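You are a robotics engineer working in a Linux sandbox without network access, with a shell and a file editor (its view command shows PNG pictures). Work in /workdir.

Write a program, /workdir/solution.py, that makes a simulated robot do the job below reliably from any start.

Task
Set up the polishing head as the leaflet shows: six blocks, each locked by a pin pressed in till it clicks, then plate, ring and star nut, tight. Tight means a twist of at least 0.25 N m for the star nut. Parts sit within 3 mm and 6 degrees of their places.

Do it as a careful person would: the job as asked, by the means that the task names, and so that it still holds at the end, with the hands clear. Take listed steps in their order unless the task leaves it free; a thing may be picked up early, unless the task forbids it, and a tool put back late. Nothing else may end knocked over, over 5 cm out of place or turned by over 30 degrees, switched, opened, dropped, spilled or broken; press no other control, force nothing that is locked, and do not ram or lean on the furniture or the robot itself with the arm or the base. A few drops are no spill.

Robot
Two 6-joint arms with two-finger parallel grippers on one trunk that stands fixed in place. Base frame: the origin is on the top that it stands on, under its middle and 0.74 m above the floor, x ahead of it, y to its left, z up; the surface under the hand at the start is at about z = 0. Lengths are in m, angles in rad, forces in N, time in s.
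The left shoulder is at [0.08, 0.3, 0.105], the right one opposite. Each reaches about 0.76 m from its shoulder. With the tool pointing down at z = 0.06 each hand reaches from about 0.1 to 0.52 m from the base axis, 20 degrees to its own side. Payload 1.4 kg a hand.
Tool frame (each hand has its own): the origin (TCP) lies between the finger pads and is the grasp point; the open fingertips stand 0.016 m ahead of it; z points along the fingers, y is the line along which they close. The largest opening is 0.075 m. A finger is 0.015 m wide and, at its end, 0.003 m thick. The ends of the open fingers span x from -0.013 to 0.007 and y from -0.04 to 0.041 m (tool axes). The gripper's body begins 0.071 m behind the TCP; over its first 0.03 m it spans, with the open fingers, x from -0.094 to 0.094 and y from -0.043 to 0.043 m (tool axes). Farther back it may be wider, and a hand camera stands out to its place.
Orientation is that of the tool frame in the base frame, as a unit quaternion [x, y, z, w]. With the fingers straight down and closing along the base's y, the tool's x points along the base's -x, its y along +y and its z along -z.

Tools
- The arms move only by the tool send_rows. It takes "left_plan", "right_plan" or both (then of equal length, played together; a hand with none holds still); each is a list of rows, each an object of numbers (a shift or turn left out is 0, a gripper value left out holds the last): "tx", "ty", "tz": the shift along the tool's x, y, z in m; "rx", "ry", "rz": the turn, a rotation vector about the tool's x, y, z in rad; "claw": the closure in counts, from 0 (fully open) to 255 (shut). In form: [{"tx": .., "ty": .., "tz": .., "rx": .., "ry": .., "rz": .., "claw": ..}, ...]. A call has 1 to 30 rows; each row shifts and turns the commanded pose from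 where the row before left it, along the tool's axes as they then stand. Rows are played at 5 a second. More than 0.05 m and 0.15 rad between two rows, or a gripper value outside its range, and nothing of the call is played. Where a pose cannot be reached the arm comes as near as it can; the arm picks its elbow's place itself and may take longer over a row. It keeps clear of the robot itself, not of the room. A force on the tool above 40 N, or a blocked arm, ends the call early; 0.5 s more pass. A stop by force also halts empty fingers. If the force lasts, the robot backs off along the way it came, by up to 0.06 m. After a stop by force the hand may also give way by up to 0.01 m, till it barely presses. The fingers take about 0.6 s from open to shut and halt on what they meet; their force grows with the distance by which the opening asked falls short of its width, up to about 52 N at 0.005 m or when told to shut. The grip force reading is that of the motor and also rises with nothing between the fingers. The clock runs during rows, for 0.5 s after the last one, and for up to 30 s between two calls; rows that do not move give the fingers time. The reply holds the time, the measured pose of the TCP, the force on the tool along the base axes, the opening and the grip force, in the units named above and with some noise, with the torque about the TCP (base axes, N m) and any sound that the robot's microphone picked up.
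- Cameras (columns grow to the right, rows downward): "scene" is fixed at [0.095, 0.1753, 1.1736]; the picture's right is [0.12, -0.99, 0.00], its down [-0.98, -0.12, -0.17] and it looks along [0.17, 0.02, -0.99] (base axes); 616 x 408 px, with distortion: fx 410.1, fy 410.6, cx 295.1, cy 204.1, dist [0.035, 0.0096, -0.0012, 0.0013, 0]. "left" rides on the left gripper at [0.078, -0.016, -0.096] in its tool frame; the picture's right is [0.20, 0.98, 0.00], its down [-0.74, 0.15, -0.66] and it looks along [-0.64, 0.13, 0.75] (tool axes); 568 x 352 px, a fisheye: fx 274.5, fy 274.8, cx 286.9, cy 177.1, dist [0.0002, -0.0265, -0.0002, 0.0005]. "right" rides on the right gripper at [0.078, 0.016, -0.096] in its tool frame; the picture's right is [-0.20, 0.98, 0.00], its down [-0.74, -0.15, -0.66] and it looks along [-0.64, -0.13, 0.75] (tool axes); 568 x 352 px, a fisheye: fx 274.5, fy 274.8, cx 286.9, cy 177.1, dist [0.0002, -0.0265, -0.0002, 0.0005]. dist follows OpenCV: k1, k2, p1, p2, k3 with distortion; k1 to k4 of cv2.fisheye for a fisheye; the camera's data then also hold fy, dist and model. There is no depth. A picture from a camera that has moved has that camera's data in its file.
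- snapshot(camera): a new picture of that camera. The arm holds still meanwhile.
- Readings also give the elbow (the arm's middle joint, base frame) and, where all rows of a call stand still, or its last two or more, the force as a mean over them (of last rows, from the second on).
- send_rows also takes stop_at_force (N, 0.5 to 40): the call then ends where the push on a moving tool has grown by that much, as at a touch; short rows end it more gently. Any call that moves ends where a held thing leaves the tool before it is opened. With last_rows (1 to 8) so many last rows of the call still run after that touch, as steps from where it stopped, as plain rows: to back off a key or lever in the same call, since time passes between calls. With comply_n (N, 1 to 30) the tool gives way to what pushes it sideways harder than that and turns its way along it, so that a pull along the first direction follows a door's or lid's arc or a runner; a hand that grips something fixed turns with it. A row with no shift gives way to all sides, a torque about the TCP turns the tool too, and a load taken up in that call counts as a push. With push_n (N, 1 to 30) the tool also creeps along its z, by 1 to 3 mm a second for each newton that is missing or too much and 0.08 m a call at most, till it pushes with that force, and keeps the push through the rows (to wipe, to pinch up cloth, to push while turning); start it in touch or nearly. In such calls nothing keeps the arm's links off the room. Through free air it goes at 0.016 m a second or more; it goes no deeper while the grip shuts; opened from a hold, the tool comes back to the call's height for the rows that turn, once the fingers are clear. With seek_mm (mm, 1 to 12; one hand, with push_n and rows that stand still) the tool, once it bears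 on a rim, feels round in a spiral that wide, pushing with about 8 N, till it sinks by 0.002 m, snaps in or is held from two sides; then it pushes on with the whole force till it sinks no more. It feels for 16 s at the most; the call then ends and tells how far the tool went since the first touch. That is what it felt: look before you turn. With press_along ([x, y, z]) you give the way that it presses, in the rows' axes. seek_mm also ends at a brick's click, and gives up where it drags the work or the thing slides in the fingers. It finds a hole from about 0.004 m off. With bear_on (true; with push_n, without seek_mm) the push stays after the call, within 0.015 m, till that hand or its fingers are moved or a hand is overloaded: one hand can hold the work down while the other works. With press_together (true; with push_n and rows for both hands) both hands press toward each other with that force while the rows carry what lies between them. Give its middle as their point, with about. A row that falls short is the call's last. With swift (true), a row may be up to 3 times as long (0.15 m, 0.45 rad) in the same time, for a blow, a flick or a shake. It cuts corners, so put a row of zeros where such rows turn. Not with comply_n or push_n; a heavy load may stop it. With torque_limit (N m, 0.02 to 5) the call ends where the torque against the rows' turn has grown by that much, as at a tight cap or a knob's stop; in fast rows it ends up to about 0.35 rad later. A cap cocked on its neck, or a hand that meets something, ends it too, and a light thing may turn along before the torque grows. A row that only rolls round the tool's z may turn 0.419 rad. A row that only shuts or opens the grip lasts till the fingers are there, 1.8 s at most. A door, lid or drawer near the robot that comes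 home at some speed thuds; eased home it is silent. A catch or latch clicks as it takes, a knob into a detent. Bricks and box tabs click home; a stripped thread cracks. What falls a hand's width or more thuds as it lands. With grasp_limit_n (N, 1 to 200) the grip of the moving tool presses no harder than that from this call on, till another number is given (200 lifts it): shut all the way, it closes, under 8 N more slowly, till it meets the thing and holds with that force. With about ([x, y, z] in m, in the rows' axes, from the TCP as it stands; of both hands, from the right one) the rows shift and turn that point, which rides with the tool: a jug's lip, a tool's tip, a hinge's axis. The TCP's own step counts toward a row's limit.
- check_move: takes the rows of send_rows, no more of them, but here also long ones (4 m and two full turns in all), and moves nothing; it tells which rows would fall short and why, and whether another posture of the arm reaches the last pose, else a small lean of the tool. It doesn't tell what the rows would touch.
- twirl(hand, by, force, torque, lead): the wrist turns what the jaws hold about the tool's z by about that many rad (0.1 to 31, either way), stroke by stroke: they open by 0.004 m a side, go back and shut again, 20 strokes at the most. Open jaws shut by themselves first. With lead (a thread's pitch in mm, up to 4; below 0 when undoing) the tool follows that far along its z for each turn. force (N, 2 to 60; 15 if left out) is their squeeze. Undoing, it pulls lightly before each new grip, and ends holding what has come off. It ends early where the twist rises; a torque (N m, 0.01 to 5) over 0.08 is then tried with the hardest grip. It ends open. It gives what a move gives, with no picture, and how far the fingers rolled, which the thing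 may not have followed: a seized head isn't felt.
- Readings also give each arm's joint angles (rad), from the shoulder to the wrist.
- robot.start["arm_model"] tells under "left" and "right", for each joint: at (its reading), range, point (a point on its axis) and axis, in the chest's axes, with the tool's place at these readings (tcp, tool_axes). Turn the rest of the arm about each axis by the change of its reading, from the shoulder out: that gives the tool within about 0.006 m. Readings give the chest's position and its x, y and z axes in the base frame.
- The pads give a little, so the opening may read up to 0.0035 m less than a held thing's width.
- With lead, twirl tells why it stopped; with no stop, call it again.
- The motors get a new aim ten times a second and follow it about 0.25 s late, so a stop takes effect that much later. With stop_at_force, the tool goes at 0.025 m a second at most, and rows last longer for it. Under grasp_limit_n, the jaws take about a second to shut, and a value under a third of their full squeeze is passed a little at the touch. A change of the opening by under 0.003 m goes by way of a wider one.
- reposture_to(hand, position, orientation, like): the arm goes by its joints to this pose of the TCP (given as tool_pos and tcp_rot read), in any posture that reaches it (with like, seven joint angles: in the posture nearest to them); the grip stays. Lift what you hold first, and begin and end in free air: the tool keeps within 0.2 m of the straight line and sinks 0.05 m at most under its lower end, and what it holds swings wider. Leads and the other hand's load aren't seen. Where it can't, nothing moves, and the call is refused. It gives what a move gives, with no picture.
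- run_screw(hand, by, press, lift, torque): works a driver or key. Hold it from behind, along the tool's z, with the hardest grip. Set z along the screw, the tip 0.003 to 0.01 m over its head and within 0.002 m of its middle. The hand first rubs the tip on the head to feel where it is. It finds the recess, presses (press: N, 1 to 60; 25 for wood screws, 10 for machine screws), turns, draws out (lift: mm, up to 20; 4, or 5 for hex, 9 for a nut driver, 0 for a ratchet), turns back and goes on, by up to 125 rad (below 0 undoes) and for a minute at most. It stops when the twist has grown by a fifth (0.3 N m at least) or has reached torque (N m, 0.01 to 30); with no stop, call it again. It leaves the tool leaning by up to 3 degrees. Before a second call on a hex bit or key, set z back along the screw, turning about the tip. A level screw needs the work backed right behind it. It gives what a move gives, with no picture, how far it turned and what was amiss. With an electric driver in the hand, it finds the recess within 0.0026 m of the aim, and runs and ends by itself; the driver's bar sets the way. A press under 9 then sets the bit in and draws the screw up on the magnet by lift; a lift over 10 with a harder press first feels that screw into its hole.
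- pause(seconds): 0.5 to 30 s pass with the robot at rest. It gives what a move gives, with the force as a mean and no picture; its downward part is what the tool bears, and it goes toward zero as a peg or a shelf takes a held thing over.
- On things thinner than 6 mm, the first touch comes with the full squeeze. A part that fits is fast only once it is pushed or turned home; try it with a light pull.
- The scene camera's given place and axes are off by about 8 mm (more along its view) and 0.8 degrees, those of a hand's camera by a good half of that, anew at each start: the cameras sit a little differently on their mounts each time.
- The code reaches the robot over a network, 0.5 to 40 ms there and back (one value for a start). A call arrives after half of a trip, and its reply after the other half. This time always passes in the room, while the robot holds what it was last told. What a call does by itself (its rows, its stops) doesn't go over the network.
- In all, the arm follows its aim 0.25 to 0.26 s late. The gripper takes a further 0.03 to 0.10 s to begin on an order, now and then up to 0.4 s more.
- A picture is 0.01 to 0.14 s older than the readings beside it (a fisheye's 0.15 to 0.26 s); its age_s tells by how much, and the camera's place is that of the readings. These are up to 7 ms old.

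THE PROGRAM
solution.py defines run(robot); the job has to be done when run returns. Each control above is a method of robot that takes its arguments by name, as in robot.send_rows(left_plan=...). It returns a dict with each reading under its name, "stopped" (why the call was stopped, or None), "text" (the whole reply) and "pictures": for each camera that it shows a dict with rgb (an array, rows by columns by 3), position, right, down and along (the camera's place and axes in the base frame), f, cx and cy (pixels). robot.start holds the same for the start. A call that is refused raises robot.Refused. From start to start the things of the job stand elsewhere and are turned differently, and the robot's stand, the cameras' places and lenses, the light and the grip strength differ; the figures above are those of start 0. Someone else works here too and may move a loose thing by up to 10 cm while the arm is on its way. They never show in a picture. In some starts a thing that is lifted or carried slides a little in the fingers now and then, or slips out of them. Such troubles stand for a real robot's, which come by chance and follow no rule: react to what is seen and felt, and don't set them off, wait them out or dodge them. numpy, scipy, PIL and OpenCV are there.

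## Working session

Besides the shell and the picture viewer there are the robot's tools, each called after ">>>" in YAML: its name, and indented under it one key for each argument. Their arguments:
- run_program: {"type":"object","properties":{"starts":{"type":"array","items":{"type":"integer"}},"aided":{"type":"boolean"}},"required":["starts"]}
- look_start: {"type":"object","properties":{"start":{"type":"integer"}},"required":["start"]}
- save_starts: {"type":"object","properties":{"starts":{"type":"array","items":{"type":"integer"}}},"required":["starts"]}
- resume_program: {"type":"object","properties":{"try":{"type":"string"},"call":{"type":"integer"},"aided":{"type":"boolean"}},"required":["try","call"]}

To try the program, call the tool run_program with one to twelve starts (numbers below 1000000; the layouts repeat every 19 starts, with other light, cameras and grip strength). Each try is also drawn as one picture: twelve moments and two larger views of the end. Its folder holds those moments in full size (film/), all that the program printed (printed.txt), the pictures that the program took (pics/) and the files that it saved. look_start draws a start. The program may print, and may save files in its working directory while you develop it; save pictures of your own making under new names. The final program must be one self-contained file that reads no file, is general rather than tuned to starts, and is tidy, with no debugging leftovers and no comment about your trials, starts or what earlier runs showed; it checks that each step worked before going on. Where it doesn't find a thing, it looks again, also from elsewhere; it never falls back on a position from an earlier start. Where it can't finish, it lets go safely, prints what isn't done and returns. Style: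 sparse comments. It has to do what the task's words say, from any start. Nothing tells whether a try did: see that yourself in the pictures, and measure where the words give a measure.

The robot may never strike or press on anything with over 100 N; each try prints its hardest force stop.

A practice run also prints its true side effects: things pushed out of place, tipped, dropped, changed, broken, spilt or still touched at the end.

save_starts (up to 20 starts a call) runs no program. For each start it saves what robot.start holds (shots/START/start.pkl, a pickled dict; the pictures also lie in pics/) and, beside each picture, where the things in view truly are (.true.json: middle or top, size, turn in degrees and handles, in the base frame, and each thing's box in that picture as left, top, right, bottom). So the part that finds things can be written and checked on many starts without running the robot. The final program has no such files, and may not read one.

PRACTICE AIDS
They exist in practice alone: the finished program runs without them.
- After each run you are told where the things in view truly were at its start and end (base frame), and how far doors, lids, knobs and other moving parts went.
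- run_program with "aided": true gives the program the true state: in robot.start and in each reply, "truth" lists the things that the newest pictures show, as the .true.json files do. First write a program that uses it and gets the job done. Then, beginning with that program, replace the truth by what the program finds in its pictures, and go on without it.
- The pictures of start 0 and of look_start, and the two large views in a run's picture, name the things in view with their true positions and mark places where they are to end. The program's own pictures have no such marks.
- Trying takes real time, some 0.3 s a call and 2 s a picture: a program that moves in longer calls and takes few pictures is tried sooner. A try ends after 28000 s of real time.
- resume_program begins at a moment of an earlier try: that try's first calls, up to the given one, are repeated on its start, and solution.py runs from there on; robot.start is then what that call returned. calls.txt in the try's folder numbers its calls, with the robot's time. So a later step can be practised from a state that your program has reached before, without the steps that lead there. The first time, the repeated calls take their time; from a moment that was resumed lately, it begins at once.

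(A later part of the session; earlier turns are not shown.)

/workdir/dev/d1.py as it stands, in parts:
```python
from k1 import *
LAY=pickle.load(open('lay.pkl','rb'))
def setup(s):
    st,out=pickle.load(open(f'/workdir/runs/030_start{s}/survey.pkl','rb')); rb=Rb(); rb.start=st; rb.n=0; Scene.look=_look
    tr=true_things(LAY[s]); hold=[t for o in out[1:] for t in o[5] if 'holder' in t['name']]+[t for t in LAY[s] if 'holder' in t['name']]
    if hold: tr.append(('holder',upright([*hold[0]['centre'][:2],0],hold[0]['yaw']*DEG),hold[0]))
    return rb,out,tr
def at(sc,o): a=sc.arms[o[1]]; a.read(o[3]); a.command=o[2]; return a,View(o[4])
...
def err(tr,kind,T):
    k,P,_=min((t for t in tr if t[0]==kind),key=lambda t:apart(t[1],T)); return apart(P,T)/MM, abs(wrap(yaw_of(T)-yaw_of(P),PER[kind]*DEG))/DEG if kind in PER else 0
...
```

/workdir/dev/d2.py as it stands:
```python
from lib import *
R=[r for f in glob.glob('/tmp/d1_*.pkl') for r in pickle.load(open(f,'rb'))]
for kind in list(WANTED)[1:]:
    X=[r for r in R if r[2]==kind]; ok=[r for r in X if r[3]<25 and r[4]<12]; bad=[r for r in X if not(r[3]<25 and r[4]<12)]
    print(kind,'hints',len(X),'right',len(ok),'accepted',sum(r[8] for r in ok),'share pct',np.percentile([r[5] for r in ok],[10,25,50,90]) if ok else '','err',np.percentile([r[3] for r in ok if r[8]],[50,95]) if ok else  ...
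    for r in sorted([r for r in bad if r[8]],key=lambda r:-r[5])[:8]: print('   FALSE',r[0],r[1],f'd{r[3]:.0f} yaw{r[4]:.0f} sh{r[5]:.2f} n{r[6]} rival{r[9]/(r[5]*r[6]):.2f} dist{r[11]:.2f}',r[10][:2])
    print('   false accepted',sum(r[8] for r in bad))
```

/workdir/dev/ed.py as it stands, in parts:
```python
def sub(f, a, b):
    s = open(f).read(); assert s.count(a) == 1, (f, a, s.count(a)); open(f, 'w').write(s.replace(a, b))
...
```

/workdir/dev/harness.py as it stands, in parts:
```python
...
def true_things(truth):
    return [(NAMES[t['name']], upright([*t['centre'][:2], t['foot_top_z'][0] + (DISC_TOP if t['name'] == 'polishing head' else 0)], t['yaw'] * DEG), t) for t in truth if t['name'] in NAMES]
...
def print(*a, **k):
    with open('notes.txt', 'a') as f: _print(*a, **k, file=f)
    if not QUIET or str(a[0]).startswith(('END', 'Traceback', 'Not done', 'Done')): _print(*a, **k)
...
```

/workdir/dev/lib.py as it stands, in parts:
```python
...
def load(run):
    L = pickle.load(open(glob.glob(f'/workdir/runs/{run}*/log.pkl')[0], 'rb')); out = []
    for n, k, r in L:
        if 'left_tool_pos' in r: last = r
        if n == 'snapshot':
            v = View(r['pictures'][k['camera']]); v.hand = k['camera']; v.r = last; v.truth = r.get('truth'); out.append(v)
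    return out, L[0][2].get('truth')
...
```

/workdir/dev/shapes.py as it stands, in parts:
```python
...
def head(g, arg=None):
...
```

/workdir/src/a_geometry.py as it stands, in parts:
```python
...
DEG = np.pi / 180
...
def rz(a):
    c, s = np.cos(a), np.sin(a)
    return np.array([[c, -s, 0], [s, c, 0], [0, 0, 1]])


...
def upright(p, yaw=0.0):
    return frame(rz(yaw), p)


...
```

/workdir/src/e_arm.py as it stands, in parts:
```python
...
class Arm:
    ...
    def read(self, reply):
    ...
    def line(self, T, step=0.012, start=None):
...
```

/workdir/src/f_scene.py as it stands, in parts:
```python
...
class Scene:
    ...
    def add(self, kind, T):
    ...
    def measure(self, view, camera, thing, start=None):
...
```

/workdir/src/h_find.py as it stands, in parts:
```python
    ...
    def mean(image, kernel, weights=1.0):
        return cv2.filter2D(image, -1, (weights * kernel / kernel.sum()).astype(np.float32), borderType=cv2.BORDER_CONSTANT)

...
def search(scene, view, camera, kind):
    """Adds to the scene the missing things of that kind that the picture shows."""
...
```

```bash
cd /workdir; cat dev/harness.py dev/common.py dev/x15.py dev/lib.py dev/plansim.py dev/ed.py dev/mont.py
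```

```text
# ================================================================ development harness (not part of the final program)
import pickle, os, io, sys, traceback
np.set_printoptions(precision=2, suppress=True, linewidth=170)
class Logged:
    def __init__(s, robot, n=0):
        s._r = robot; s.start = robot.start; s.Refused = robot.Refused; s.n = n; s.log = [('start', {}, robot.start)]; s.t = robot.start.get('t', 0); s.truth = robot.start.get('truth'); s.wait = 0
    def __getattr__(s, name):
        def f(**kw):
            s.n += 1; t0 = time.time()
            try: r = getattr(s._r, name)(**kw)
            except s.Refused as e:
                s.log.append((name, kw, {'refused': str(e)})); print('REFUSED', name, e); raise
            s.wait += time.time() - t0
            q = dict(r); q['pictures'] = {c: {**p, 'rgb': cv2.imencode('.png', np.asarray(p['rgb']))[1]} for c, p in (r.get('pictures') or {}).items()}
            s.log.append((name, kw, q)); s.t = r.get('t', s.t)
            if r.get('truth'): s.truth = r['truth']
            extra = [l for l in r['text'].split('\n') if not l.startswith(('left_', 'right_', 'chest', 't:', 'left joints allow', 'right joints allow', 'every row', 'truth'))]
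            if extra and name not in ('snapshot', 'check_move'): print(f'  [{s.n}] {name}:', ' | '.join(extra)[:400])
            return r
        return f
class P_(pickle.Pickler):
    def persistent_id(s, o):
        if isinstance(o, Logged): return 'robot'
        if isinstance(o, type) and globals().get(o.__name__) is o and o.__name__ not in ('SimpleNamespace', 'Rotation', 'ConvexHull'): return 'c:' + o.__name__
def checkpoint(robot, state, tag=''):
    with open(f'state_{robot.n}.pkl', 'wb') as f: P_(f).dump(state)
    print(f'CHECKPOINT {robot.n} {tag} t={robot.t}')
def restore(robot, path):
    class U(pickle.Unpickler):
        def persistent_load(s, k): return robot if k == 'robot' else globals()[k[2:]]
    out = U(open(path, 'rb')).load(); hs = out[0] if isinstance(out, tuple) else out
    for a in hs.scene.arms.values():
        if not hasattr(a, 'aim'): a.aim = fk(a.command, a.hand)
        if not hasattr(a, 'drag'): a.drag = np.zeros((2, 6))
    return out
NAMES = {'polishing head': 'head', 'abrasive block': 'block', 'lock pin': 'pin', 'clamp plate': 'plate', 'water ring': 'ring', 'star nut': 'nut'}
def true_things(truth):
    return [(NAMES[t['name']], upright([*t['centre'][:2], t['foot_top_z'][0] + (DISC_TOP if t['name'] == 'polishing head' else 0)], t['yaw'] * DEG), t) for t in truth if t['name'] in NAMES]
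def vec(x): return np.r_[x[:3] / MM, x[3:] / DEG].round(1)
def sketch(view, fits, name):
    s = 2; im = cv2.resize((255 * (view.rgb[..., ::-1] / 255) ** .8).astype(np.uint8), None, fx=s, fy=s, interpolation=cv2.INTER_CUBIC)
    for f in fits:
        if not hasattr(f, 'samples'): continue
        good = np.zeros(len(f.found), bool); good[np.flatnonzero(f.found)[abs(f.r) < .9]] = True
        for u, g in zip(view.project(apply(f.T, f.samples.X)), good): cv2.circle(im, tuple(((u + .5) * s - .5).round().astype(int).tolist()), 1, ((0, 255, 0) if f.good else (0, 255, 255)) if g else (255, 0, 255), -1)
    cv2.imwrite(name, im, [cv2.IMWRITE_JPEG_QUALITY, 88])
_look = Scene.look
def look_(self, arm, view=None, *a, **k):
    view = view or self.picture(arm.hand); t0 = time.process_time()
    fits = _look(self, arm, view, *a, **k); sketch(view, fits.values(), f'fit_{self.robot.n:04d}.jpg')
    print(f'  [{self.robot.n}] look {arm.hand} {time.process_time() - t0:.1f}s', ' '.join(f"{t.kind[:2]}{self.things.index(t)}:{f.share:.2f}/{f.strain:.0f}{'' if f.good else '!'}" for t, f in fits.items() if f.seen > 10))
    return fits
Scene.look = look_
_print = print
def print(*a, **k):
    with open('notes.txt', 'a') as f: _print(*a, **k, file=f)
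    if not QUIET or str(a[0]).startswith(('END', 'Traceback', 'Not done', 'Done')): _print(*a, **k)
QUIET = False
def run(robot):
    robot = Logged(robot, RESUME[1] if RESUME else 0); t0 = time.time()
    try: main(robot)
    except Exception: print(traceback.format_exc())
    finally:
        pickle.dump(robot.log, open('log.pkl', 'wb')); print(f'END calls {robot.n} sim {robot.t} real {time.time() - t0:.0f} waiting {robot.wait:.0f}')
def retruth(hs):
    sc = hs.scene
    for kind in ('block', 'pin', 'plate', 'ring', 'nut'):
        mine = [t for t in sc.things if t.kind == kind and t.parent is None]
        for k, T, _ in true_things(sc.robot.truth):
            if k == kind and mine and T[2, 3] < .02:
                t = min(mine, key=lambda t: apart(t.pose, T))
                if apart(t.pose, T) > .015: print('MOVED', kind, t.pose[:2, 3], T[:2, 3]); t.put(T, ON_TABLE[kind])
def fetch(hs, kind):
    sc = hs.scene
    for i in range(3):
        t0 = time.process_time(); m = hs.planner.next_move(kind)
        if m is None: return
        print('MOVE', sc.things.index(m.thing), m.thing.pose[:2, 3], m.arm.hand, m.place, 'tilt', lean_of(m.grip.T @ frame(DOWN, [0, 0, 0])) / DEG, m.grip.width, f'{time.process_time() - t0:.1f}s')
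        try: hs.take(m.arm, m.thing, m.grip); checkpoint(sc.robot, (hs, m)); return m
        except Trouble as e: print('TROUBLE', e); hs.park(m.arm); sc.picture('scene'); retruth(hs)
def main(robot):
    sc = Scene(robot); hs = Hands(sc); L = sc.arms['left']; R = sc.arms['right']; out = []
    for kind, T, t in true_things(robot.truth):
        if kind == 'head': sc.add(kind, T)
    for a in (L, R): a.resume()
    for a in (L, R): hs.park(a)
    def shot(a, tag):
        r = robot.snapshot(camera=a.hand); out.append((tag, a.hand, a.command, {k: v for k, v in a.reply.items() if k != 'pictures'}, r['pictures'][a.hand], r.get('truth')))
        return View(r['pictures'][a.hand])
    out.append(('scene', robot.snapshot(camera='scene')))
    for a in (L, R): shot(a, 'park')
    H = sc.head.pose[:3, 3]
    for a in (R, L):
        d = H - arm_base(a.hand); y0 = np.arctan2(d[1], d[0]); r = min(np.linalg.norm(d[:2]) - .04, .36)
        for dy, z, tilt in ((0, .2, .2), (.7, .16, .2), (-.7, .16, .1)):
            T = tool([*(arm_base(a.hand)[:2] + r * unit(d[:2])), z], y0 + dy, tilt)
            hs.travel(a, T); sc.look(a, shot(a, 'head'))
        for q in ([-45, -2, 92, 80, 25, -90], [0, -2, 92, 80, 25, -90], [0, -2, 92, 80, -25, 90], [35, -2, 92, 80, -25, 90],
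                  [-60, -10, 100, 82, 0, 0], [-20, -10, 100, 82, 0, 0], [20, -10, 100, 82, 0, 0], [50, -14, 105, 82, 0, 30]):
            hs.go(a, mirrored(np.array(q) * DEG, a.hand)); shot(a, 'survey')
    pickle.dump((robot.start, out), open('survey.pkl', 'wb'))
QUIET = True
import glob, pickle, os, sys
for _f in sorted(glob.glob('/workdir/src/[a-z]_*.py')): exec(compile(open(_f).read(), _f, 'exec'))
from mont import mont
np.set_printoptions(precision=3, suppress=True, linewidth=170)
def reading(r, h): return frame(Rotation.from_quat(r[h + '_tcp_rot']).as_matrix(), r[h + '_tool_pos'])
def load(run):
    L = pickle.load(open(glob.glob(f'/workdir/runs/{run}*/log.pkl')[0], 'rb')); out = []
    for n, k, r in L:
        if 'left_tool_pos' in r: last = r
        if n == 'snapshot':
            v = View(r['pictures'][k['camera']]); v.hand = k['camera']; v.r = last; v.truth = r.get('truth'); out.append(v)
    return out, L[0][2].get('truth')
def draw(v, fits, s=2.0, crop=None, gamma=1.0):
    im = cv2.resize((255 * (v.rgb[..., ::-1] / 255) ** gamma).astype(np.uint8), None, fx=s, fy=s, interpolation=cv2.INTER_CUBIC)
    U = []
    for f in fits:
        if not hasattr(f, 'samples'): continue
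        good = np.zeros(len(f.found), bool); good[np.flatnonzero(f.found)[abs(f.r) < .9]] = True
        uv = v.project(apply(f.T, f.samples.X)); U.append(uv)
        for u, g in zip(uv, good): cv2.circle(im, tuple(((u + .5) * s - .5).round().astype(int).tolist()), 1, (0, 255, 0) if g else (255, 0, 255), -1)
    if crop and U:
        c = (np.vstack(U).mean(0) * s).astype(int); im = cv2.copyMakeBorder(im, crop, crop, crop, crop, 0)[c[1] + crop // 2:c[1] + crop // 2 + crop, c[0] + crop // 2:c[0] + crop // 2 + crop]
    return im
def bundle(make, g, free, obs, rounds=3, reach=(3, 2), verbose=True):
    """obs: list of [view, T, spread, scene, arg]; make(g, arg) -> pieces"""
    for rnd in range(rounds):
        A = np.eye(len(free)) * 1e-2; b = np.zeros(len(free)); cache = {}; R = []
        for o in obs:
            v, T, spread, scene, arg = o[:5]
            if arg not in cache: cache[arg] = (make(g, arg), [make({**g, k: g[k] + 0.01}, arg) for k in free])
            P, Ps = cache[arg]
            if len(o) == 5: o.append(T)
            f = fit_pose(v, P, o[5], spread, scene, reach, start=T); o[1] = f.T; o[6:] = [f]
            if f.count < 15: continue
            idx = [P.index(p) for p in f.samples.shown]
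            def pts(Q): return np.vstack([Q[k].points[P[k].last[0]] * P[k].last[2][:, None] + Q[k].points[P[k].last[1]] * (1 - P[k].last[2][:, None]) for k in idx])[f.samples.index][f.found]
            X = pts(P); Y = apply(f.T, X); gain = v.f[0] / np.linalg.norm(Y, axis=1); r = (f.planes * Y).sum(1) * gain; loc = f.planes @ f.T[:3, :3]
            J = np.c_[loc, np.cross(X, loc)] * gain[:, None]; Jg = np.stack([((pts(Q) - X) * loc).sum(1) * gain / .01 for Q in Ps], 1)
            sc = max(.45, reach[-1] / 3.5); w = .25 / sc ** 2 / (1 + (r / sc) ** 2) ** 1.5; W = np.diag(np.array(spread) ** -2.)
            Hi = np.linalg.inv(J.T @ (J * w[:, None]) + W); B = Jg.T @ (J * w[:, None])
            A += Jg.T @ (Jg * w[:, None]) - B @ Hi @ B.T; b += Jg.T @ (w * r) - B @ Hi @ (J.T @ (w * r) + W @ untwist(inv(o[5]) @ f.T)); R.append(r)
        x = np.clip(-np.linalg.solve(A, b) * 1.3, -1.5, 1.5)
        for k, d in zip(free, x): g[k] += d
    if verbose: print({k: round(float(v), 2) for k, v in g.items()}, 'med', np.median(abs(np.concatenate(R))).round(3), 'sd', np.sqrt(np.diag(np.linalg.inv(A))).round(2), 'share', np.round([o[6].share for o in obs], 2))
    return g
def turned(profile, n=40, at=(0, 0)):
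    a = np.arange(n) * 2 * np.pi / n
    return np.vstack([np.c_[at[0] + r * np.cos(a), at[1] + r * np.sin(a), np.full(n, z)] for r, z in profile]) * MM
def vec(x): return np.r_[x[:3] / MM, x[3:] / DEG].round(2)
def scatter(x, y, c=None, title='', w=330, h=250):
    im = np.full((h, w, 3), 255, np.uint8); x, y = np.asarray(x, float), np.asarray(y, float); c = np.zeros(len(x)) if c is None else np.asarray(c, float)
    f = lambda v, n: (12 + (v - v.min()) / (np.ptp(v) + 1e-12) * (n - 24)).astype(int)
    col = cv2.applyColorMap(((c - c.min()) / (np.ptp(c) + 1e-12) * 255).astype(np.uint8)[None], cv2.COLORMAP_JET)[0]
    for a, b, k in zip(f(x, w), h - f(y, h - 14), col): cv2.circle(im, (int(a), int(b)), 2, tuple(int(v * .85) for v in k), -1)
    if x.min() < 0 < x.max(): a = int(12 - x.min() / np.ptp(x) * (w - 24)); cv2.line(im, (a, 20), (a, h), (200, 200, 200))
    cv2.putText(im, f'{title} x {x.min():.2f}..{x.max():.2f} y {y.min():.2f}..{y.max():.2f}', (3, 12), 0, .4, (0, 0, 0)); cv2.rectangle(im, (0, 0), (w - 1, h - 1), (0, 0, 0)); return im
from lib import *
class Rb: pass
RESUME=None; exec(open('harness.py').read()); print=_print
LAY=pickle.load(open('lay.pkl','rb'))
rng=np.random.default_rng(int(os.environ.get('SEED',0)))
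for i in map(int,sys.argv[1:]):
    rb=Rb(); rb.start=pickle.load(open(f'../shots/{i}/start.pkl','rb'))
    sc=Scene(rb); pl=Planner(sc)
    for a in sc.arms.values(): a.errors[:6]=rng.normal(size=6)*1.5*DEG
    for kind,T,t in true_things(LAY[i]): sc.add(kind,T)
    t0=time.time(); out=[]
    for kind in ('block','pin','plate','ring','nut'):
        for step in range(14):
            if not any(t.kind==kind and t.place is None for t in sc.things): break
            m=pl.next_move(kind)
            if m is None: out.append(f'**{kind} STUCK**'); break
            tilt=round(np.degrees(lean_of(m.grip.T@frame(DOWN,[0,0,0]))))
            if m.spot is not None: m.thing.put(m.spot,ON_TABLE[kind]); out.append(f'{kind[:2]}{m.arm.hand[0].upper()}{tilt}>relay({m.spot[0,3]:.2f},{m.spot[1,3]:.2f})')
            else:
                f=pl.fitting(m.arm,m.thing,m.place,m.grip.T,m.grip.width)
                m.thing.put(places(kind)[m.place],ON_TABLE[kind],sc.head); m.thing.place=m.place; out.append(f'{kind[:2]}{m.arm.hand[0].upper()}{tilt}:{f.cost:.1f}/{f.gap*1000:.0f}')
    print(i,f'{time.time()-t0:.0f}s',*out,flush=True)
def sub(f, a, b):
    s = open(f).read(); assert s.count(a) == 1, (f, a, s.count(a)); open(f, 'w').write(s.replace(a, b))
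def cut(f, a, b, new):
    s = open(f).read(); i = s.index(a); j = s.index(b, i) if b else len(s); open(f, 'w').write(s[:i] + new + s[j:])
import sys, cv2, numpy as np
def mont(ims, cols, out='/workdir/v/a.png', s=1.0):
    ims=[cv2.imread(i) if isinstance(i,str) else i for i in ims]
    ims=[cv2.resize(i,None,fx=s,fy=s,interpolation=cv2.INTER_CUBIC if s>1 else cv2.INTER_AREA) for i in ims]
    H=max(i.shape[0] for i in ims); W=max(i.shape[1] for i in ims)
    rows=-(-len(ims)//cols); M=np.zeros((H*rows,W*cols,3),np.uint8)
    for k,i in enumerate(ims): M[k//cols*H:k//cols*H+i.shape[0],k%cols*W:k%cols*W+i.shape[1]]=i
    cv2.imwrite(out,M)
if __name__=='__main__':
    mont(sys.argv[3:],int(sys.argv[1]),s=float(sys.argv[2]))
```

```bash
cd /workdir/dev; sed -i 's/^from k1 import \*/from k1 import *\nimport k1/; s/Scene.look=_look/Scene.look=k1._look/' d1.py; rm -f /tmp/d1_*; (timeout 560 python3 d1.py 1 2 4 5 7 9 > /tmp/o1 2>&1 &) ; timeout 560 python3 d1.py 11 12 13 15 17 18; sleep 5; cat /tmp/o1; python3 d2.py
```

```text
holder hints 0 right 0 accepted 0 share pct  err 
   false accepted 0
block hints 0 right 0 accepted 0 share pct  err 
   false accepted 0
pin hints 0 right 0 accepted 0 share pct  err 
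   false accepted 0
plate hints 0 right 0 accepted 0 share pct  err 
   false accepted 0
ring hints 0 right 0 accepted 0 share pct  err 
   false accepted 0
nut hints 0 right 0 accepted 0 share pct  err 
   false accepted 0Traceback (most recent call last):
  File "/workdir/dev/d1.py", line 24, in <module>
    Z=recognise(sc,v,a.camera,kind,p); f=sc.tried; e=err(tr,kind,a.camera.pose@f.T)
                                                     ~~~^^^^^^^^^^^^^^^^^^^^^^^^^^^
  File "/workdir/dev/d1.py", line 12, in err
    k,P,_=min((t for t in tr if t[0]==kind),key=lambda t:apart(t[1],T)); return apart(P,T)/MM, abs(wrap(yaw_of(T)-yaw_of(P),PER[kind]*DEG))/DEG if kind in PER else 0
          ~~~^^^^^^^^^^^^^^^^^^^^^^^^^^^^^^^^^^^^^^^^^^^^^^^^^^^^^^^^^^
ValueError: min() iterable argument is empty
```

```bash
cd /workdir/dev; cat /tmp/o1; python3 - <<'E'
from d1 import *
for s in [1,2,4,5,7,9,11,12,13,15,17,18]:
    rb,out,tr=setup(s); print(s,[k for k,_,_ in tr].count('pin'),len(tr),[t['name'] for t in out[0][1].get('truth',[]) if 'holder' in t['name']], len(out[5][5] or []))
print(out[0][1]['truth'])
E
ls ../runs/030_start1; ls ../shots/1 ../shots/1/pics
```

```text
1 6 17 ['pin holder'] 16
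2 4 15 ['pin holder'] 16
4 6 16 [] 16
5 6 16 [] 16
7 6 16 [] 16
9 6 16 [] 16
11 6 16 [] 16
12 6 16 [] 16
13 5 16 [] 16
15 6 17 ['pin holder'] 16
17 6 16 [] 16
18 6 17 [] 16
[{'name': 'polishing head', 'centre': [0.34, 0.15, 0.04], 'size': [0.286, 0.286, 0.079], 'yaw': -90.0, 'tilt': 0, 'foot_top_z': [0.0, 0.079]}, {'name': 'abrasive block', 'centre': [0.29, 0.372, 0.029], 'size': [0.076, 0.05, 0.058], 'yaw': 3.0, 'tilt': 0, 'foot_top_z': [0.0, 0.058]}, {'name': 'abrasive block', 'centre': [0.322, 0.503, 0.029], 'size': [0.076, 0.05, 0.058], 'yaw': -38.0, 'tilt': 0, 'foot_top_z': [0.0, 0.058]}, {'name': 'abrasive block', 'centre': [0.147, 0.5, 0.029], 'size': [0.076, 0.05, 0.058], 'yaw': 173.0, 'tilt': 0, 'foot_top_z': [0.0, 0.058]}, {'name': 'abrasive block', 'centre': [0.409, 0.377, 0.029], 'size': [0.076, 0.05, 0.058], 'yaw': 35.0, 'tilt': 0, 'foot_top_z': [0.0, 0.058]}, {'name': 'abrasive block', 'centre': [0.464, 0.504, 0.029], 'size': [0.076, 0.05, 0.058], 'yaw': 114.0, 'tilt': 0, 'foot_top_z': [0.0, 0.058]}, {'name': 'abrasive block', 'centre': [0.493, 0.649, 0.029], 'size': [0.076, 0.05, 0.058], 'yaw': -88.0, 'tilt': 0, 'foot_top_z': [0.0, 0.058]}, {'name': 'clamp plate', 'centre': [0.503, -0.07, 0.008], 'size': [0.102, 0.102, 0.016], 'yaw': -98.0, 'tilt': 0, 'foot_top_z': [0.0, 0.016]}, {'name': 'water ring', 'centre': [0.485, -0.209, 0.006], 'size': [0.04, 0.04, 0.011], 'yaw': 129.0, 'tilt': 0, 'foot_top_z': [0.0, 0.011]}, {'name': 'lock pin', 'centre': [0.266, -0.029, 0.021], 'size': [0.027, 0.027, 0.034], 'yaw': -90.0, 'tilt': 0, 'foot_top_z': [0.005, 0.038]}, {'name': 'lock pin', 'centre': [0.115, -0.007, 0.017], 'size': [0.027, 0.027, 0.034], 'yaw': 131.0, 'tilt': 0, 'foot_top_z': [0.0, 0.034]}, {'name': 'lock pin', 'centre': [0.265, -0.137, 0.021], 'size':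 [0.027, 0.027, 0.034], 'yaw': -90.0, 'tilt': 0, 'foot_top_z': [0.005, 0.038]}, {'name': 'lock pin', 'centre': [0.385, -0.025, 0.017], 'size': [0.027, 0.027, 0.034], 'yaw': 174.0, 'tilt': 0, 'foot_top_z': [0.0, 0.034]}, {'name': 'lock pin', 'centre': [0.377, -0.078, 0.017], 'size': [0.027, 0.027, 0.034], 'yaw': -117.0, 'tilt': 0, 'foot_top_z': [0.0, 0.034]}, {'name': 'lock pin', 'centre': [0.319, -0.137, 0.021], 'size': [0.027, 0.027, 0.034], 'yaw': -90.0, 'tilt': 0, 'foot_top_z': [0.005, 0.038]}, {'name': 'star nut', 'centre': [0.42, -0.285, 0.008], 'size': [0.042, 0.038, 0.016], 'yaw': 160.0, 'tilt': 0, 'foot_top_z': [0.0, 0.016]}]
calls.txt
film
film.png
fit_0012.jpg
fit_0015.jpg
fit_0018.jpg
fit_0051.jpg
fit_0054.jpg
fit_0057.jpg
log.pkl
notes.txt
pics
printed.txt
solution.py
survey.pkl
../shots/1:
pics
start.pkl

../shots/1/pics:
000_left.json
000_left.png
000_left.true.json
000_right.json
000_right.png
000_right.true.json
000_scene.json
000_scene.png
000_scene.true.json
```

```bash
cd /workdir/dev; sleep 20; cat /tmp/o1; python3 - <<'E'
from d1 import *
for s in [1,2,4,5,7,9,11,12,13,15,17,18]:
    rb,out,tr=setup(s); print(s,[len(o[5] or []) for o in out[1:]], sum('holder' in t['name'] for o in out[1:] for t in o[5]))
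print({i:len(LAY[i]) for i in range(19)})
E
tail -n 30 ../runs/030_start2/printed.txt | cut -c1-300
```

```text
1 [16, 15, 16, 16, 16, 16, 16, 16, 16, 16, 16, 16, 15, 16, 16, 16, 16, 16, 16, 16, 16, 16, 15, 14] 13
2 [16, 16, 16, 16, 16, 16, 16, 16, 16, 16, 16, 16, 16, 16, 16, 16, 16, 16, 16, 16, 16, 16, 16, 16] 11
4 [16, 16, 16, 16, 16, 16, 16, 16, 16, 16, 16, 16, 16, 16, 16, 16, 16, 16, 16, 16, 16, 16, 16, 16] 0
5 [16, 16, 16, 16, 16, 16, 16, 16, 16, 16, 16, 16, 16, 16, 16, 16, 16, 16, 16, 16, 16, 16, 16, 16] 0
7 [16, 16, 16, 16, 16, 16, 16, 16, 16, 16, 16, 16, 16, 16, 16, 16, 16, 16, 16, 16, 16, 16, 16, 16] 0
9 [16, 16, 16, 16, 16, 16, 16, 16, 16, 16, 16, 16, 16, 16, 16, 16, 16, 16, 16, 16, 16, 16, 16, 16] 0
11 [16, 16, 16, 16, 16, 16, 16, 16, 16, 16, 16, 16, 16, 16, 16, 16, 16, 16, 16, 16, 16, 16, 16, 16] 0
12 [16, 16, 16, 16, 16, 16, 16, 16, 16, 16, 16, 16, 16, 16, 16, 16, 16, 16, 16, 16, 16, 16, 16, 16] 0
13 [16, 16, 16, 16, 16, 16, 16, 16, 16, 16, 16, 16, 16, 16, 16, 16, 16, 15, 16, 16, 16, 16, 16, 14] 8
15 [15, 15, 16, 14, 16, 15, 16, 16, 16, 16, 16, 16, 13, 16, 14, 16, 14, 16, 16, 16, 16, 16, 12, 12] 16
17 [16, 16, 16, 16, 16, 16, 14, 16, 16, 16, 16, 16, 14, 16, 16, 16, 16, 16, 16, 16, 16, 16, 14, 14] 10
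18 [16, 16, 16, 16, 16, 16, 16, 16, 16, 16, 16, 16, 16, 16, 16, 16, 16, 16, 16, 16, 16, 16, 16, 16] 1
{0: 16, 1: 16, 2: 16, 3: 16, 4: 16, 5: 16, 6: 16, 7: 16, 8: 16, 9: 16, 10: 16, 11: 16, 12: 16, 13: 16, 14: 16, 15: 16, 16: 16, 17: 16, 18: 16}
END calls 87 sim 125.4 real 214 waiting 210
```

```bash
cd /workdir/dev; pkill -f d1.py; cat > lay2.py <<'E'
from k1 import *
import json
LAY=pickle.load(open('lay.pkl','rb')); OUT={}
for s in range(19):
    T=list(LAY[s]); more=[]
    for c in ('left','right','scene'):
        j=json.load(open(f'../shots/{s}/pics/000_{c}.true.json')); more+= j if isinstance(j,list) else j.get('things',[])
    f=f'/workdir/runs/030_start{s}/survey.pkl'
    if os.path.exists(f): more+=[t for o in pickle.load(open(f,'rb'))[1][1:] for t in o[5] or []]
    for t in more:
        if 'centre' in t and not any(u['name']==t['name'] and np.linalg.norm(np.subtract(u['centre'],t['centre']))<.012 for u in T): T.append(t)
    OUT[s]=T; n=[t['name'] for t in T]
    print(s,len(T),n.count('lock pin'),n.count('abrasive block'),[(t['centre'],t['yaw'],t['size']) for t in T if 'holder' in t['name']],[(t['centre'][:2],t['yaw']) for t in T if t['name']=='lock pin' and t['foot_top_z'][0]>.003])
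pickle.dump(OUT,open('lay2.pkl','wb'))
E
python3 lay2.py
```

```text
0 16 6 6 [] [([0.179, -0.07], -109.0), ([0.161, -0.121], -109.0), ([0.23, -0.088], -109.0), ([0.212, -0.139], -109.0)]
1 18 6 6 [([0.305, -0.109, 0.007], -83.0, [0.15, 0.092, 0.014])] [([0.272, -0.058], -83.0), ([0.279, -0.112], -83.0), ([0.326, -0.052], -83.0), ([0.332, -0.106], -83.0)]
2 18 6 6 [([0.299, -0.302, 0.007], -77.0, [0.15, 0.092, 0.014])] [([0.26, -0.255], -77.0), ([0.312, -0.243], -77.0), ([0.325, -0.295], -77.0), ([0.338, -0.348], -77.0)]
3 16 6 6 [] [([0.261, -0.095], -87.0), ([0.312, -0.038], -87.0), ([0.315, -0.092], -87.0), ([0.318, -0.146], -87.0)]
4 16 6 6 [] [([0.292, -0.094], -95.0), ([0.287, -0.148], -95.0), ([0.346, -0.099], -95.0), ([0.341, -0.152], -95.0), ([0.337, -0.206], -95.0)]
5 16 6 6 [] [([0.279, -0.057], -95.0), ([0.274, -0.11], -95.0), ([0.333, -0.062], -95.0), ([0.328, -0.116], -95.0), ([0.323, -0.169], -95.0)]
6 16 5 6 [([0.29, -0.165, 0.007], -90.0, [0.15, 0.092, 0.014])] [([0.263, -0.111], -90.0), ([0.263, -0.165], -90.0), ([0.317, -0.165], -90.0)]
7 16 6 6 [] [([0.304, -0.123], -86.0), ([0.308, -0.176], -86.0), ([0.312, -0.23], -86.0)]
8 16 6 6 [] [([0.319, -0.097], -90.0), ([0.319, -0.151], -90.0)]
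9 16 6 6 [] [([0.215, -0.122], -120.0), ([0.188, -0.169], -120.0), ([0.161, -0.216], -120.0), ([0.208, -0.243], -120.0)]
10 16 6 6 [] [([0.263, -0.211], -90.0), ([0.263, -0.319], -90.0), ([0.317, -0.211], -90.0), ([0.317, -0.265], -90.0), ([0.317, -0.319], -90.0)]
11 16 6 6 [] [([0.205, -0.157], -80.0), ([0.214, -0.21], -80.0), ([0.267, -0.201], -80.0)]
12 16 6 6 [] [([0.376, -0.085], -102.0), ([0.365, -0.138], -102.0), ([0.353, -0.191], -102.0)]
13 18 6 6 [([0.314, -0.004, 0.007], -93.0, [0.15, 0.092, 0.014])] [([0.291, 0.052], -93.0), ([0.284, -0.056], -93.0), ([0.345, 0.048], -93.0), ([0.341, -0.005], -93.0), ([0.338, -0.059], -93.0)]
14 16 6 6 [] [([0.323, -0.048], -88.0), ([0.325, -0.102], -88.0)]
15 18 6 6 [([0.174, -0.115, 0.007], -111.0, [0.15, 0.092, 0.014])] [([0.167, -0.055], -111.0), ([0.148, -0.106], -111.0), ([0.129, -0.156], -111.0), ([0.218, -0.074], -111.0), ([0.199, -0.125], -111.0), ([0.18, -0.175], -111.0)]
16 16 6 6 [] [([0.286, -0.335], -80.0), ([0.33, -0.273], -80.0), ([0.339, -0.326], -80.0)]
17 18 6 6 [([0.248, -0.146, 0.007], -79.0, [0.15, 0.092, 0.014])] [([0.212, -0.098], -79.0), ([0.222, -0.151], -79.0), ([0.265, -0.087], -79.0), ([0.275, -0.14], -79.0), ([0.285, -0.194], -79.0)]
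18 17 6 6 [([0.293, -0.083, 0.007], -90.0, [0.15, 0.092, 0.014])] [([0.266, -0.029], -90.0), ([0.265, -0.137], -90.0), ([0.319, -0.137], -90.0)]
```

```bash
cd /workdir/dev; cat >> lay2.py <<'E'
for s,T in OUT.items():
    if any('holder' in t['name'] for t in T): continue
    pins=[t for t in T if t['name']=='lock pin' and t['foot_top_z'][0]>.003]; yaw=pins[0]['yaw']; R=rz(yaw*DEG)[:2,:2]
    grid=np.array([[i*.054,j*.027] for i in(-1,0,1) for j in(-1,1)])@R.T; best=[]
    for g in grid:
        c=np.array(pins[0]['centre'][:2])-g
        if all(np.linalg.norm(c+grid-p['centre'][:2],axis=1).min()<.006 for p in pins):
            room=min(np.linalg.norm(np.maximum(abs((np.array(t['centre'][:2])-c)@R)-HOLDER_HALF,0))-t['size'][0]/2 for t in T if t not in pins and 'leaf' not in t['name'])
            best.append((room,c))
    room,c=max(best,key=lambda b:b[0]); print(s,len(best),round(room,3),c)
    T.append(dict(name='pin holder',centre=[*c,.007],yaw=yaw,foot_top_z=[0,.014],size=[.15,.092,.014]))
pickle.dump(OUT,open('lay2.pkl','wb'))
E
python3 lay2.py | tail -n 13; sed -i "s/lay.pkl/lay2.pkl/" d1.py plansim.py; sed -i "s/hold=\[t for o in out\[1:\] for t in o\[5\] if 'holder' in t\['name'\]\]+/hold=/" d1.py
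(timeout 550 python3 d1.py 1 2 4 5 7 9 > /tmp/o1 2>&1 &) ; timeout 550 python3 d1.py 11 12 13 15 17 18; sleep 5; cat /tmp/o1; python3 d2.py
```

```text
18 17 6 6 [([0.293, -0.083, 0.007], -90.0, [0.15, 0.092, 0.014])] [([0.266, -0.029], -90.0), ([0.265, -0.137], -90.0), ([0.319, -0.137], -90.0)]
0 2 0.087 [ 0.19 -0.13]
3 1 0.024 [ 0.29 -0.09]
4 1 0.036 [ 0.31 -0.15]
5 1 0.024 [ 0.3  -0.11]
7 2 0.021 [ 0.28 -0.18]
8 4 0.033 [ 0.29 -0.15]
9 1 0.033 [ 0.21 -0.18]
10 1 0.022 [ 0.29 -0.27]
11 2 0.028 [ 0.24 -0.21]
12 2 0.039 [ 0.34 -0.13]
14 4 0.032 [ 0.3 -0.1]
16 2 0.057 [ 0.31 -0.33]
11 66.16935729980469
12 75.60411667823792
13 73.41876721382141
15 68.50841546058655
17 69.88830637931824
18 64.94430828094482
1 68.73128080368042
2 78.99805808067322
4 77.47634625434875
5 64.67522406578064
7 69.99119973182678
holder hints 36 right 31 accepted 31 share pct [0.806 0.822 0.869 0.92 ] err [10.538 17.217]
   false accepted 0
block hints 296 right 177 accepted 174 share pct [0.959 0.986 1.    1.   ] err [ 8.952 23.584]
   FALSE 15 17 d26 yaw2 sh1.00 n29 rival0.94 dist0.43 [0.243 0.457]
   FALSE 15 18 d30 yaw2 sh1.00 n80 rival0.46 dist0.39 [0.47  0.489]
   FALSE 15 18 d27 yaw3 sh1.00 n81 rival0.35 dist0.35 [0.338 0.384]
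   FALSE 15 18 d32 yaw2 sh1.00 n61 rival0.53 dist0.37 [0.373 0.556]
   FALSE 15 18 d26 yaw2 sh1.00 n71 rival0.34 dist0.37 [0.203 0.369]
   FALSE 15 18 d29 yaw2 sh1.00 n71 rival0.41 dist0.35 [0.24  0.476]
   FALSE 15 19 d25 yaw2 sh1.00 n67 rival0.51 dist0.41 [0.341 0.366]
   FALSE 15 20 d29 yaw2 sh1.00 n76 rival0.37 dist0.38 [0.471 0.486]
   false accepted 27
pin hints 347 right 277 accepted 156 share pct [0.875 0.909 0.947 1.   ] err [ 9.782 17.596]
   false accepted 0
plate hints 308 right 39 accepted 35 share pct [0.925 0.963 1.    1.   ] err [10.6   17.719]
   FALSE 12 17 d288 yaw0 sh0.78 n21 rival0.00 dist0.45 [0.636 0.145]
   false accepted 1
ring hints 226 right 34 accepted 31 share pct [0.834 0.913 0.973 1.   ] err [12.005 19.017]
   false accepted 0
nut hints 463 right 36 accepted 34 share pct [0.851 0.868 0.908 0.964] err [10.376 20.274]
   false accepted 0
```

```bash
cd /workdir/dev; python3 - <<'E'
from lib import *
R=[r for f in glob.glob('/tmp/d1_*.pkl') for r in pickle.load(open(f,'rb'))]
for r in R:
    if r[2]=='block' and r[8] and r[4]>12: print('flip',r[0],r[1],f'd{r[3]:.0f} yaw{r[4]:.0f} sh{r[5]:.2f} n{r[6]} rival{r[9]/(r[5]*r[6]):.2f} dist{r[11]:.2f}')
X=[r for r in R if r[2]=='block' and r[8] and r[4]<12]
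print(np.percentile([r[9]/(r[5]*r[6]) for r in X],[50,90,99]))
X=[r for r in R if r[2]=='pin' and r[3]<25]
for lo,hi in((0,.25),(.25,.3),(.3,.35),(.35,.4),(.4,.5),(.5,1)):
    Y=[r for r in X if lo<=r[11]<hi]
    if Y: print(lo,len(Y),np.mean([r[8] for r in Y]).round(2),np.percentile([r[6] for r in Y],[10,50,90]),np.percentile([r[5] for r in Y],[10,50]))
X=[r for r in R if r[2]=='pin' and r[3]>=25]; print(sorted([(r[6],round(r[5],2),round(r[3])) for r in X],reverse=True)[:12])
for k in('nut','ring','plate'):
  X=[r for r in R if r[2]==k and r[3]>=25]; print(k,sorted([(r[6],round(r[5],2),round(r[3])) for r in X if r[5]>.6],reverse=True)[:8])
  X=[r for r in R if r[2]==k and r[3]<25]; print(k,sorted([(r[6],round(r[5],2),round(r[11],2)) for r in X])[:8])
E
```

```text
flip 1 23 d12 yaw171 sh0.97 n33 rival0.97 dist0.49
flip 1 23 d13 yaw170 sh0.97 n34 rival0.97 dist0.48
flip 4 22 d16 yaw173 sh0.75 n30 rival0.85 dist0.50
flip 7 21 d23 yaw171 sh0.94 n31 rival0.92 dist0.52
[0.445 0.709 0.886]
0.25 25 0.84 [16.6 28.  29.6] [0.931 0.966]
0.3 107 0.79 [16.6 25.  28. ] [0.811 0.962]
0.35 178 0.81 [16. 21. 24.] [0.909 0.952]
0.4 203 0.3 [12. 19. 21.] [0.843 0.923]
0.5 39 0.0 [ 7.8 16.  18. ] [0.798 0.889]
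[(16, np.float64(0.94), 25), (13, np.float64(0.54), 157), (13, np.float64(0.52), 94), (13, np.float64(0.52), 93), (12, np.float64(0.5), 89), (11, np.float64(0.58), 542), (11, np.float64(0.5), 144), (11, np.float64(0.48), 162), (11, np.float64(0.48), 148), (11, np.float64(0.44), 125), (10, np.float64(0.59), 291), (10, np.float64(0.56), 551)]
nut [(19, np.float64(0.66), 486), (16, np.float64(0.62), 543)]
nut [(17, np.float64(0.94), np.float64(0.33)), (18, np.float64(0.78), np.float64(0.36)), (20, np.float64(0.87), np.float64(0.56)), (24, np.float64(0.92), np.float64(0.38)), (24, np.float64(1.0), np.float64(0.42)), (25, np.float64(0.86), np.float64(0.35)), (25, np.float64(0.93), np.float64(0.46)), (27, np.float64(0.93), np.float64(0.41))]
ring [(13, np.float64(0.62), 277)]
ring [(11, np.float64(0.44), np.float64(0.53)), (12, np.float64(0.41), np.float64(0.47)), (13, np.float64(1.0), np.float64(0.38)), (14, np.float64(0.5), np.float64(0.48)), (15, np.float64(0.6), np.float64(0.4)), (15, np.float64(1.0), np.float64(0.36)), (17, np.float64(0.59), np.float64(0.48)), (19, np.float64(0.5), np.float64(0.38))]
plate [(39, np.float64(0.68), 203), (23, np.float64(0.62), 551), (21, np.float64(0.78), 288), (18, np.float64(0.62), 569), (16, np.float64(0.62), 472)]
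plate [(16, np.float64(1.0), np.float64(0.56)), (16, np.float64(1.0), np.float64(0.57)), (18, np.float64(1.0), np.float64(0.55)), (19, np.float64(1.0), np.float64(0.49)), (23, np.float64(1.0), np.float64(0.47)), (27, np.float64(0.96), np.float64(0.51)), (27, np.float64(1.0), np.float64(0.55)), (28, np.float64(1.0), np.float64(0.4))]
```

```bash
cd /workdir/dev; cat > d3.py <<'E'
from d1 import *
for s in map(int,sys.argv[1:]):
    rb,out,tr=setup(s); line=[]
    sv=[o for o in out if o[0]=='survey']
    for o in (sv[8],sv[0],sv[9],sv[13]):
        sc=Scene(rb); a,v=at(sc,o); t0=time.time(); sc.measure(v,a.camera,a.fingers)
        search(sc,v,a.camera,'head'); f=getattr(sc,'tried',None)
        line.append(f"{o[1][0]} "+(f'{f.share:.2f}/{f.count}' if f else 'nohint')+(' d%.0f y%.0f'%err(tr,'head',sc.head.pose) if sc.head else ' -')+f' {time.time()-t0:.1f}s')
    print(s,*line,sep=' | ',flush=True)
E
(timeout 550 python3 d3.py 1 2 4 5 7 9 > /tmp/o1 2>&1 &) ; timeout 550 python3 d3.py 11 12 13 15 17 18; sleep 5; cat /tmp/o1
```

```text
11 | l 0.97/344 d5 y1 1.9s | r 0.91/146 d4 y1 1.7s | l nohint - 0.2s | l 0.95/232 d1 y1 1.6s
12 | l 0.97/450 d6 y1 1.7s | r nohint - 0.2s | l nohint - 0.3s | l 0.97/362 d9 y2 1.7s
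13 | l 0.68/310 d7 y2 1.5s | r nohint - 0.3s | l nohint - 0.4s | l 0.95/418 d5 y2 2.1s
15 | l 0.95/496 d17 y1 2.2s | r nohint - 0.2s | l nohint - 0.2s | l 0.95/366 d12 y1 2.1s
17 | l 0.94/423 d5 y1 2.0s | r nohint - 0.3s | l nohint - 0.3s | l 0.97/395 d6 y1 1.6s
18 | l 0.96/477 d5 y1 2.2s | r nohint - 0.4s | l nohint - 0.3s | l 0.97/390 d4 y1 1.9s
1 | l 0.95/488 d4 y0 2.7s | r nohint - 0.4s | l nohint - 0.2s | l 0.95/355 d4 y1 1.7s
2 | l 1.00/189 d14 y2 2.3s | r nohint - 0.3s | l nohint - 0.3s | l 0.97/303 d3 y4 1.7s
4 | l 0.95/471 d15 y3 2.5s | r nohint - 0.3s | l nohint - 0.3s | l 0.95/319 d16 y2 2.3s
5 | l 0.93/468 d9 y0 2.2s | r nohint - 0.3s | l nohint - 0.3s | l 0.95/369 d4 y1 1.5s
7 | l 0.98/339 d16 y5 1.8s | r nohint - 0.4s | l nohint - 0.3s | l 0.96/307 d18 y4 2.0s
9 | l 0.98/437 d6 y4 2.1s | r nohint - 0.3s | l nohint - 0.3s | l 0.97/389 d13 y5 1.7s
```

```bash
cd /workdir/dev; python3 - <<'E'
exec(open('ed.py').read())
sub('plansim.py',"    for kind,T,t in true_things(LAY[i]): sc.add(kind,T)\n","    for kind,T,t in true_things(LAY[i]): sc.add(kind,T)\n    for t in LAY[i]:\n        if 'holder' in t['name']: sc.add('holder',upright([*t['centre'][:2],0],t['yaw']*DEG))\n")
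E
nohup python3 plansim.py 3 11 13 17 0 1 2 4 5 6 > /tmp/p1 2>&1 &
nohup python3 plansim.py 7 8 9 10 12 14 15 16 18 > /tmp/p2 2>&1 &
sleep 420; cat /tmp/p1 /tmp/p2
```

```text
3 41s blL12:1.1/12 blL20:0.1/11 blL10:0.2/12 blL10:0.3/12 blL10:0.3/12 blL10:0.1/12 piL12:2.3/4 piL15:2.4/7 piL15:0.9/7 piR30:1.2/5 piR30:1.1/5 piL0:0.5/9 plL22:0.3/8 riR30:1.1/5 nuR15>relay(0.18,0.00) nuL0:1.3/5
11 41s blL20:0.4/12 blL20:0.4/12 blL20:0.3/12 blL20:0.2/11 blL20:0.2/12 blL10:0.6/8 piR30:4.5/1 piL22:4.1/4 piR12:1.2/8 piR0:1.0/9 piL30:1.6/5 piR30:0.9/5 plR22:0.5/8 riR22:0.9/5 nuR22:2.7/3
13 39s blL10:0.5/12 blL0:0.5/12 blL10:0.1/12 blL10:0.1/12 blL10:0.1/12 **block STUCK** piL0:0.9/9 piL15:0.7/7 piL15:0.6/7 piL0:0.5/9 piL8:0.5/8 piL8:0.3/12 plL22:0.3/8 riL22:0.8/5 nuL15:1.8/3
17 39s blL10:0.2/12 blL20:0.1/11 blL10:0.3/12 blL10:0.3/8 blL10:0.1/12 blL25>relay(0.36,0.38) blL10:0.3/12 piL12:2.3/4 piL15:2.3/7 piR12:1.2/6 piL8:0.6/10 piL15:0.7/7 piL0:0.5/9 plR22:0.8/8 riR22:1.1/5 nuR30:3.3/3
0 34s blL10:0.3/12 blL10:0.6/8 blL10:0.3/12 blL10:0.4/8 blL10:0.2/12 blL10:0.2/12 piL12:2.2/4 piL15:2.5/7 piR12:1.0/8 piL15:0.9/7 piL8:0.8/10 piR30:1.0/5 plR30:0.9/7 riR30:1.0/5 nuR15>relay(0.16,0.02) nuL8:1.5/4
1 41s blL10:0.5/12 blL20:0.2/11 blL10:0.3/12 blL10:0.4/8 blL10:0.2/12 blL10:0.2/12 piL15:2.8/7 piL12:2.3/4 piR30:1.3/5 piL15:1.2/7 piL8:0.8/10 piL0:0.5/9 plR8>relay(0.16,-0.08) plL15:0.3/8 riR30:1.5/5 nuR22>relay(0.20,0.02) nuL8:1.5/4
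2 40s blL20:0.2/12 blL20:0.3/12 blL20:0.1/12 blL20:0.2/11 blL10:0.2/12 blL20:0.2/12 piL22:3.1/4 piR8:1.5/6 piR0:1.2/9 piL30:1.5/5 piR30:1.2/5 piR8:0.8/8 plR15:0.3/8 riR15:0.8/5 nuR8:1.7/4
4 39s blL10:0.3/12 blL10:0.3/12 blL10:0.4/8 blL20:0.1/11 blL20:0.1/12 blL10:0.4/8 piL22:3.5/4 piL15:2.7/7 piL30:1.6/5 piR30:1.2/5 piR30:1.1/5 piL0:0.5/9 plL22:0.3/8 riR22>relay(0.16,0.00) riL8:0.8/5 nuR30>relay(0.24,0.00) nuL8:1.5/4
5 30s blL10:0.6/12 blL30:0.1/12 blL10:0.3/12 blL10:0.2/12 blL10:0.3/12 blL20:0.1/12 piL15:2.9/6 piL12:2.5/4 piL15:1.4/7 piR12:1.1/8 piL8:0.8/10 piL0:0.6/9 plL30:0.5/7 riR30:1.1/5 nuR22>relay(0.20,-0.02) nuL8:1.6/4
6 31s blL10:0.2/12 blL20:0.2/11 blL20:0.2/12 blL10:0.2/12 blL10:0.3/12 blL10:0.1/12 piR12:1.6/8 piR12:1.1/6 piR30:1.0/5 piL15:1.2/7 piL15:0.8/7 plR22:0.5/8 riR22:0.9/5 nuR22:2.6/3
7 36s blL10:0.4/12 blL10:0.3/12 blL20:0.2/11 blL10:0.4/8 blL20:0.1/12 blL10:0.4/12 piR30:4.0/1 piL15:1.3/7 piL30:0.9/5 piR12:0.9/8 piL8:1.1/8 piL0:0.6/9 plR22:0.6/8 riR22:1.0/5 nuR30:3.0/3
8 46s blL10:0.3/12 blL30:0.1/12 blL10:0.3/12 blL10:0.4/8 blL10:0.4/12 blL12>relay(0.26,0.54) blL10:0.2/12 piL15:3.1/6 piR12:2.4/6 piL15:1.3/7 piR0:1.7/5 piL0:0.6/9 piR30:1.1/5 plR22:0.8/8 riR22:1.1/5 nuR30:3.0/3
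9 48s blL10:0.3/12 blL20:0.2/11 blL10:0.2/12 blL10:0.4/8 blL10:0.3/12 blL10:0.1/12 piR12:3.9/4 piR12:2.7/6 piR12:1.1/6 piL15:1.0/7 piL8:0.8/10 piL15:0.8/7 plR22:0.6/8 riR22:1.0/5 nuR22:2.9/3
10 41s blL20:0.5/12 blL20:0.5/12 blL10:0.5/12 blL20:0.1/12 blL20:0.2/11 blL20:0.6/12 piL15:3.9/6 piR12:2.2/6 piL30:1.4/5 piR30:1.0/5 piR0:0.9/9 piR0:0.7/9 plR15:0.4/8 riR15:0.8/5 nuR8:1.8/4
12 44s blL10:0.5/12 blL20:0.2/11 blL10:0.4/12 blL10:0.3/8 blL20:0.1/12 blL20:0.1/12 piL15:2.7/6 piR12:1.7/8 piL30:1.3/5 piL0:0.9/9 piL15:0.7/7 piR30:0.8/5 plR30:1.3/5 riR30:1.2/5 nuR22>relay(0.22,-0.02) nuL8:1.6/4
14 47s blL20:0.2/12 blL10:0.2/12 blL10:0.2/12 blL10:0.2/12 blL10:0.2/12 blL10:0.1/12 piR30:4.3/1 piL15:1.3/7 piL8:0.7/8 piL12:0.7/8 piL15:0.6/7 piL15:0.6/7 plR30:0.6/7 riR30:0.9/5 nuR15>relay(0.18,-0.02) nuL0:1.3/5
15 34s blL10:0.3/12 blL20:0.2/11 blL20:0.2/12 blL10:0.2/12 blL10:0.2/12 blL10:0.2/12 piL15:2.5/7 piL12:2.2/4 piL15:1.3/7 piL15:1.0/7 piL8:0.8/10 piL0:0.5/9 plL22:0.3/8 riR30:1.3/5 nuR22>relay(0.20,0.02) nuL8:1.6/4
16 33s blL20:0.3/12 blL20:0.6/12 blL20:0.6/12 blR20:0.1/12 blL10:0.7/8 blL20:0.2/11 piR15:2.7/6 piR12:1.2/6 piR8:1.3/6 piR15:0.9/7 piL0:0.7/9 piR0:0.6/9 plR15:0.3/8 riR15:0.8/5 nuR8:1.6/4
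18 41s blL30:0.3/12 blL20:0.2/11 blL20:0.2/12 blL10:0.3/12 blL10:0.2/12 blL10:0.2/12 piR30:4.6/1 piL15:2.6/6 piL15:1.1/7 piL15:1.0/7 piL12:0.7/8 piL0:0.5/9 plL30:0.5/7 riR30:1.2/5 nuR22>relay(0.18,0.00) nuL8:1.6/4
```

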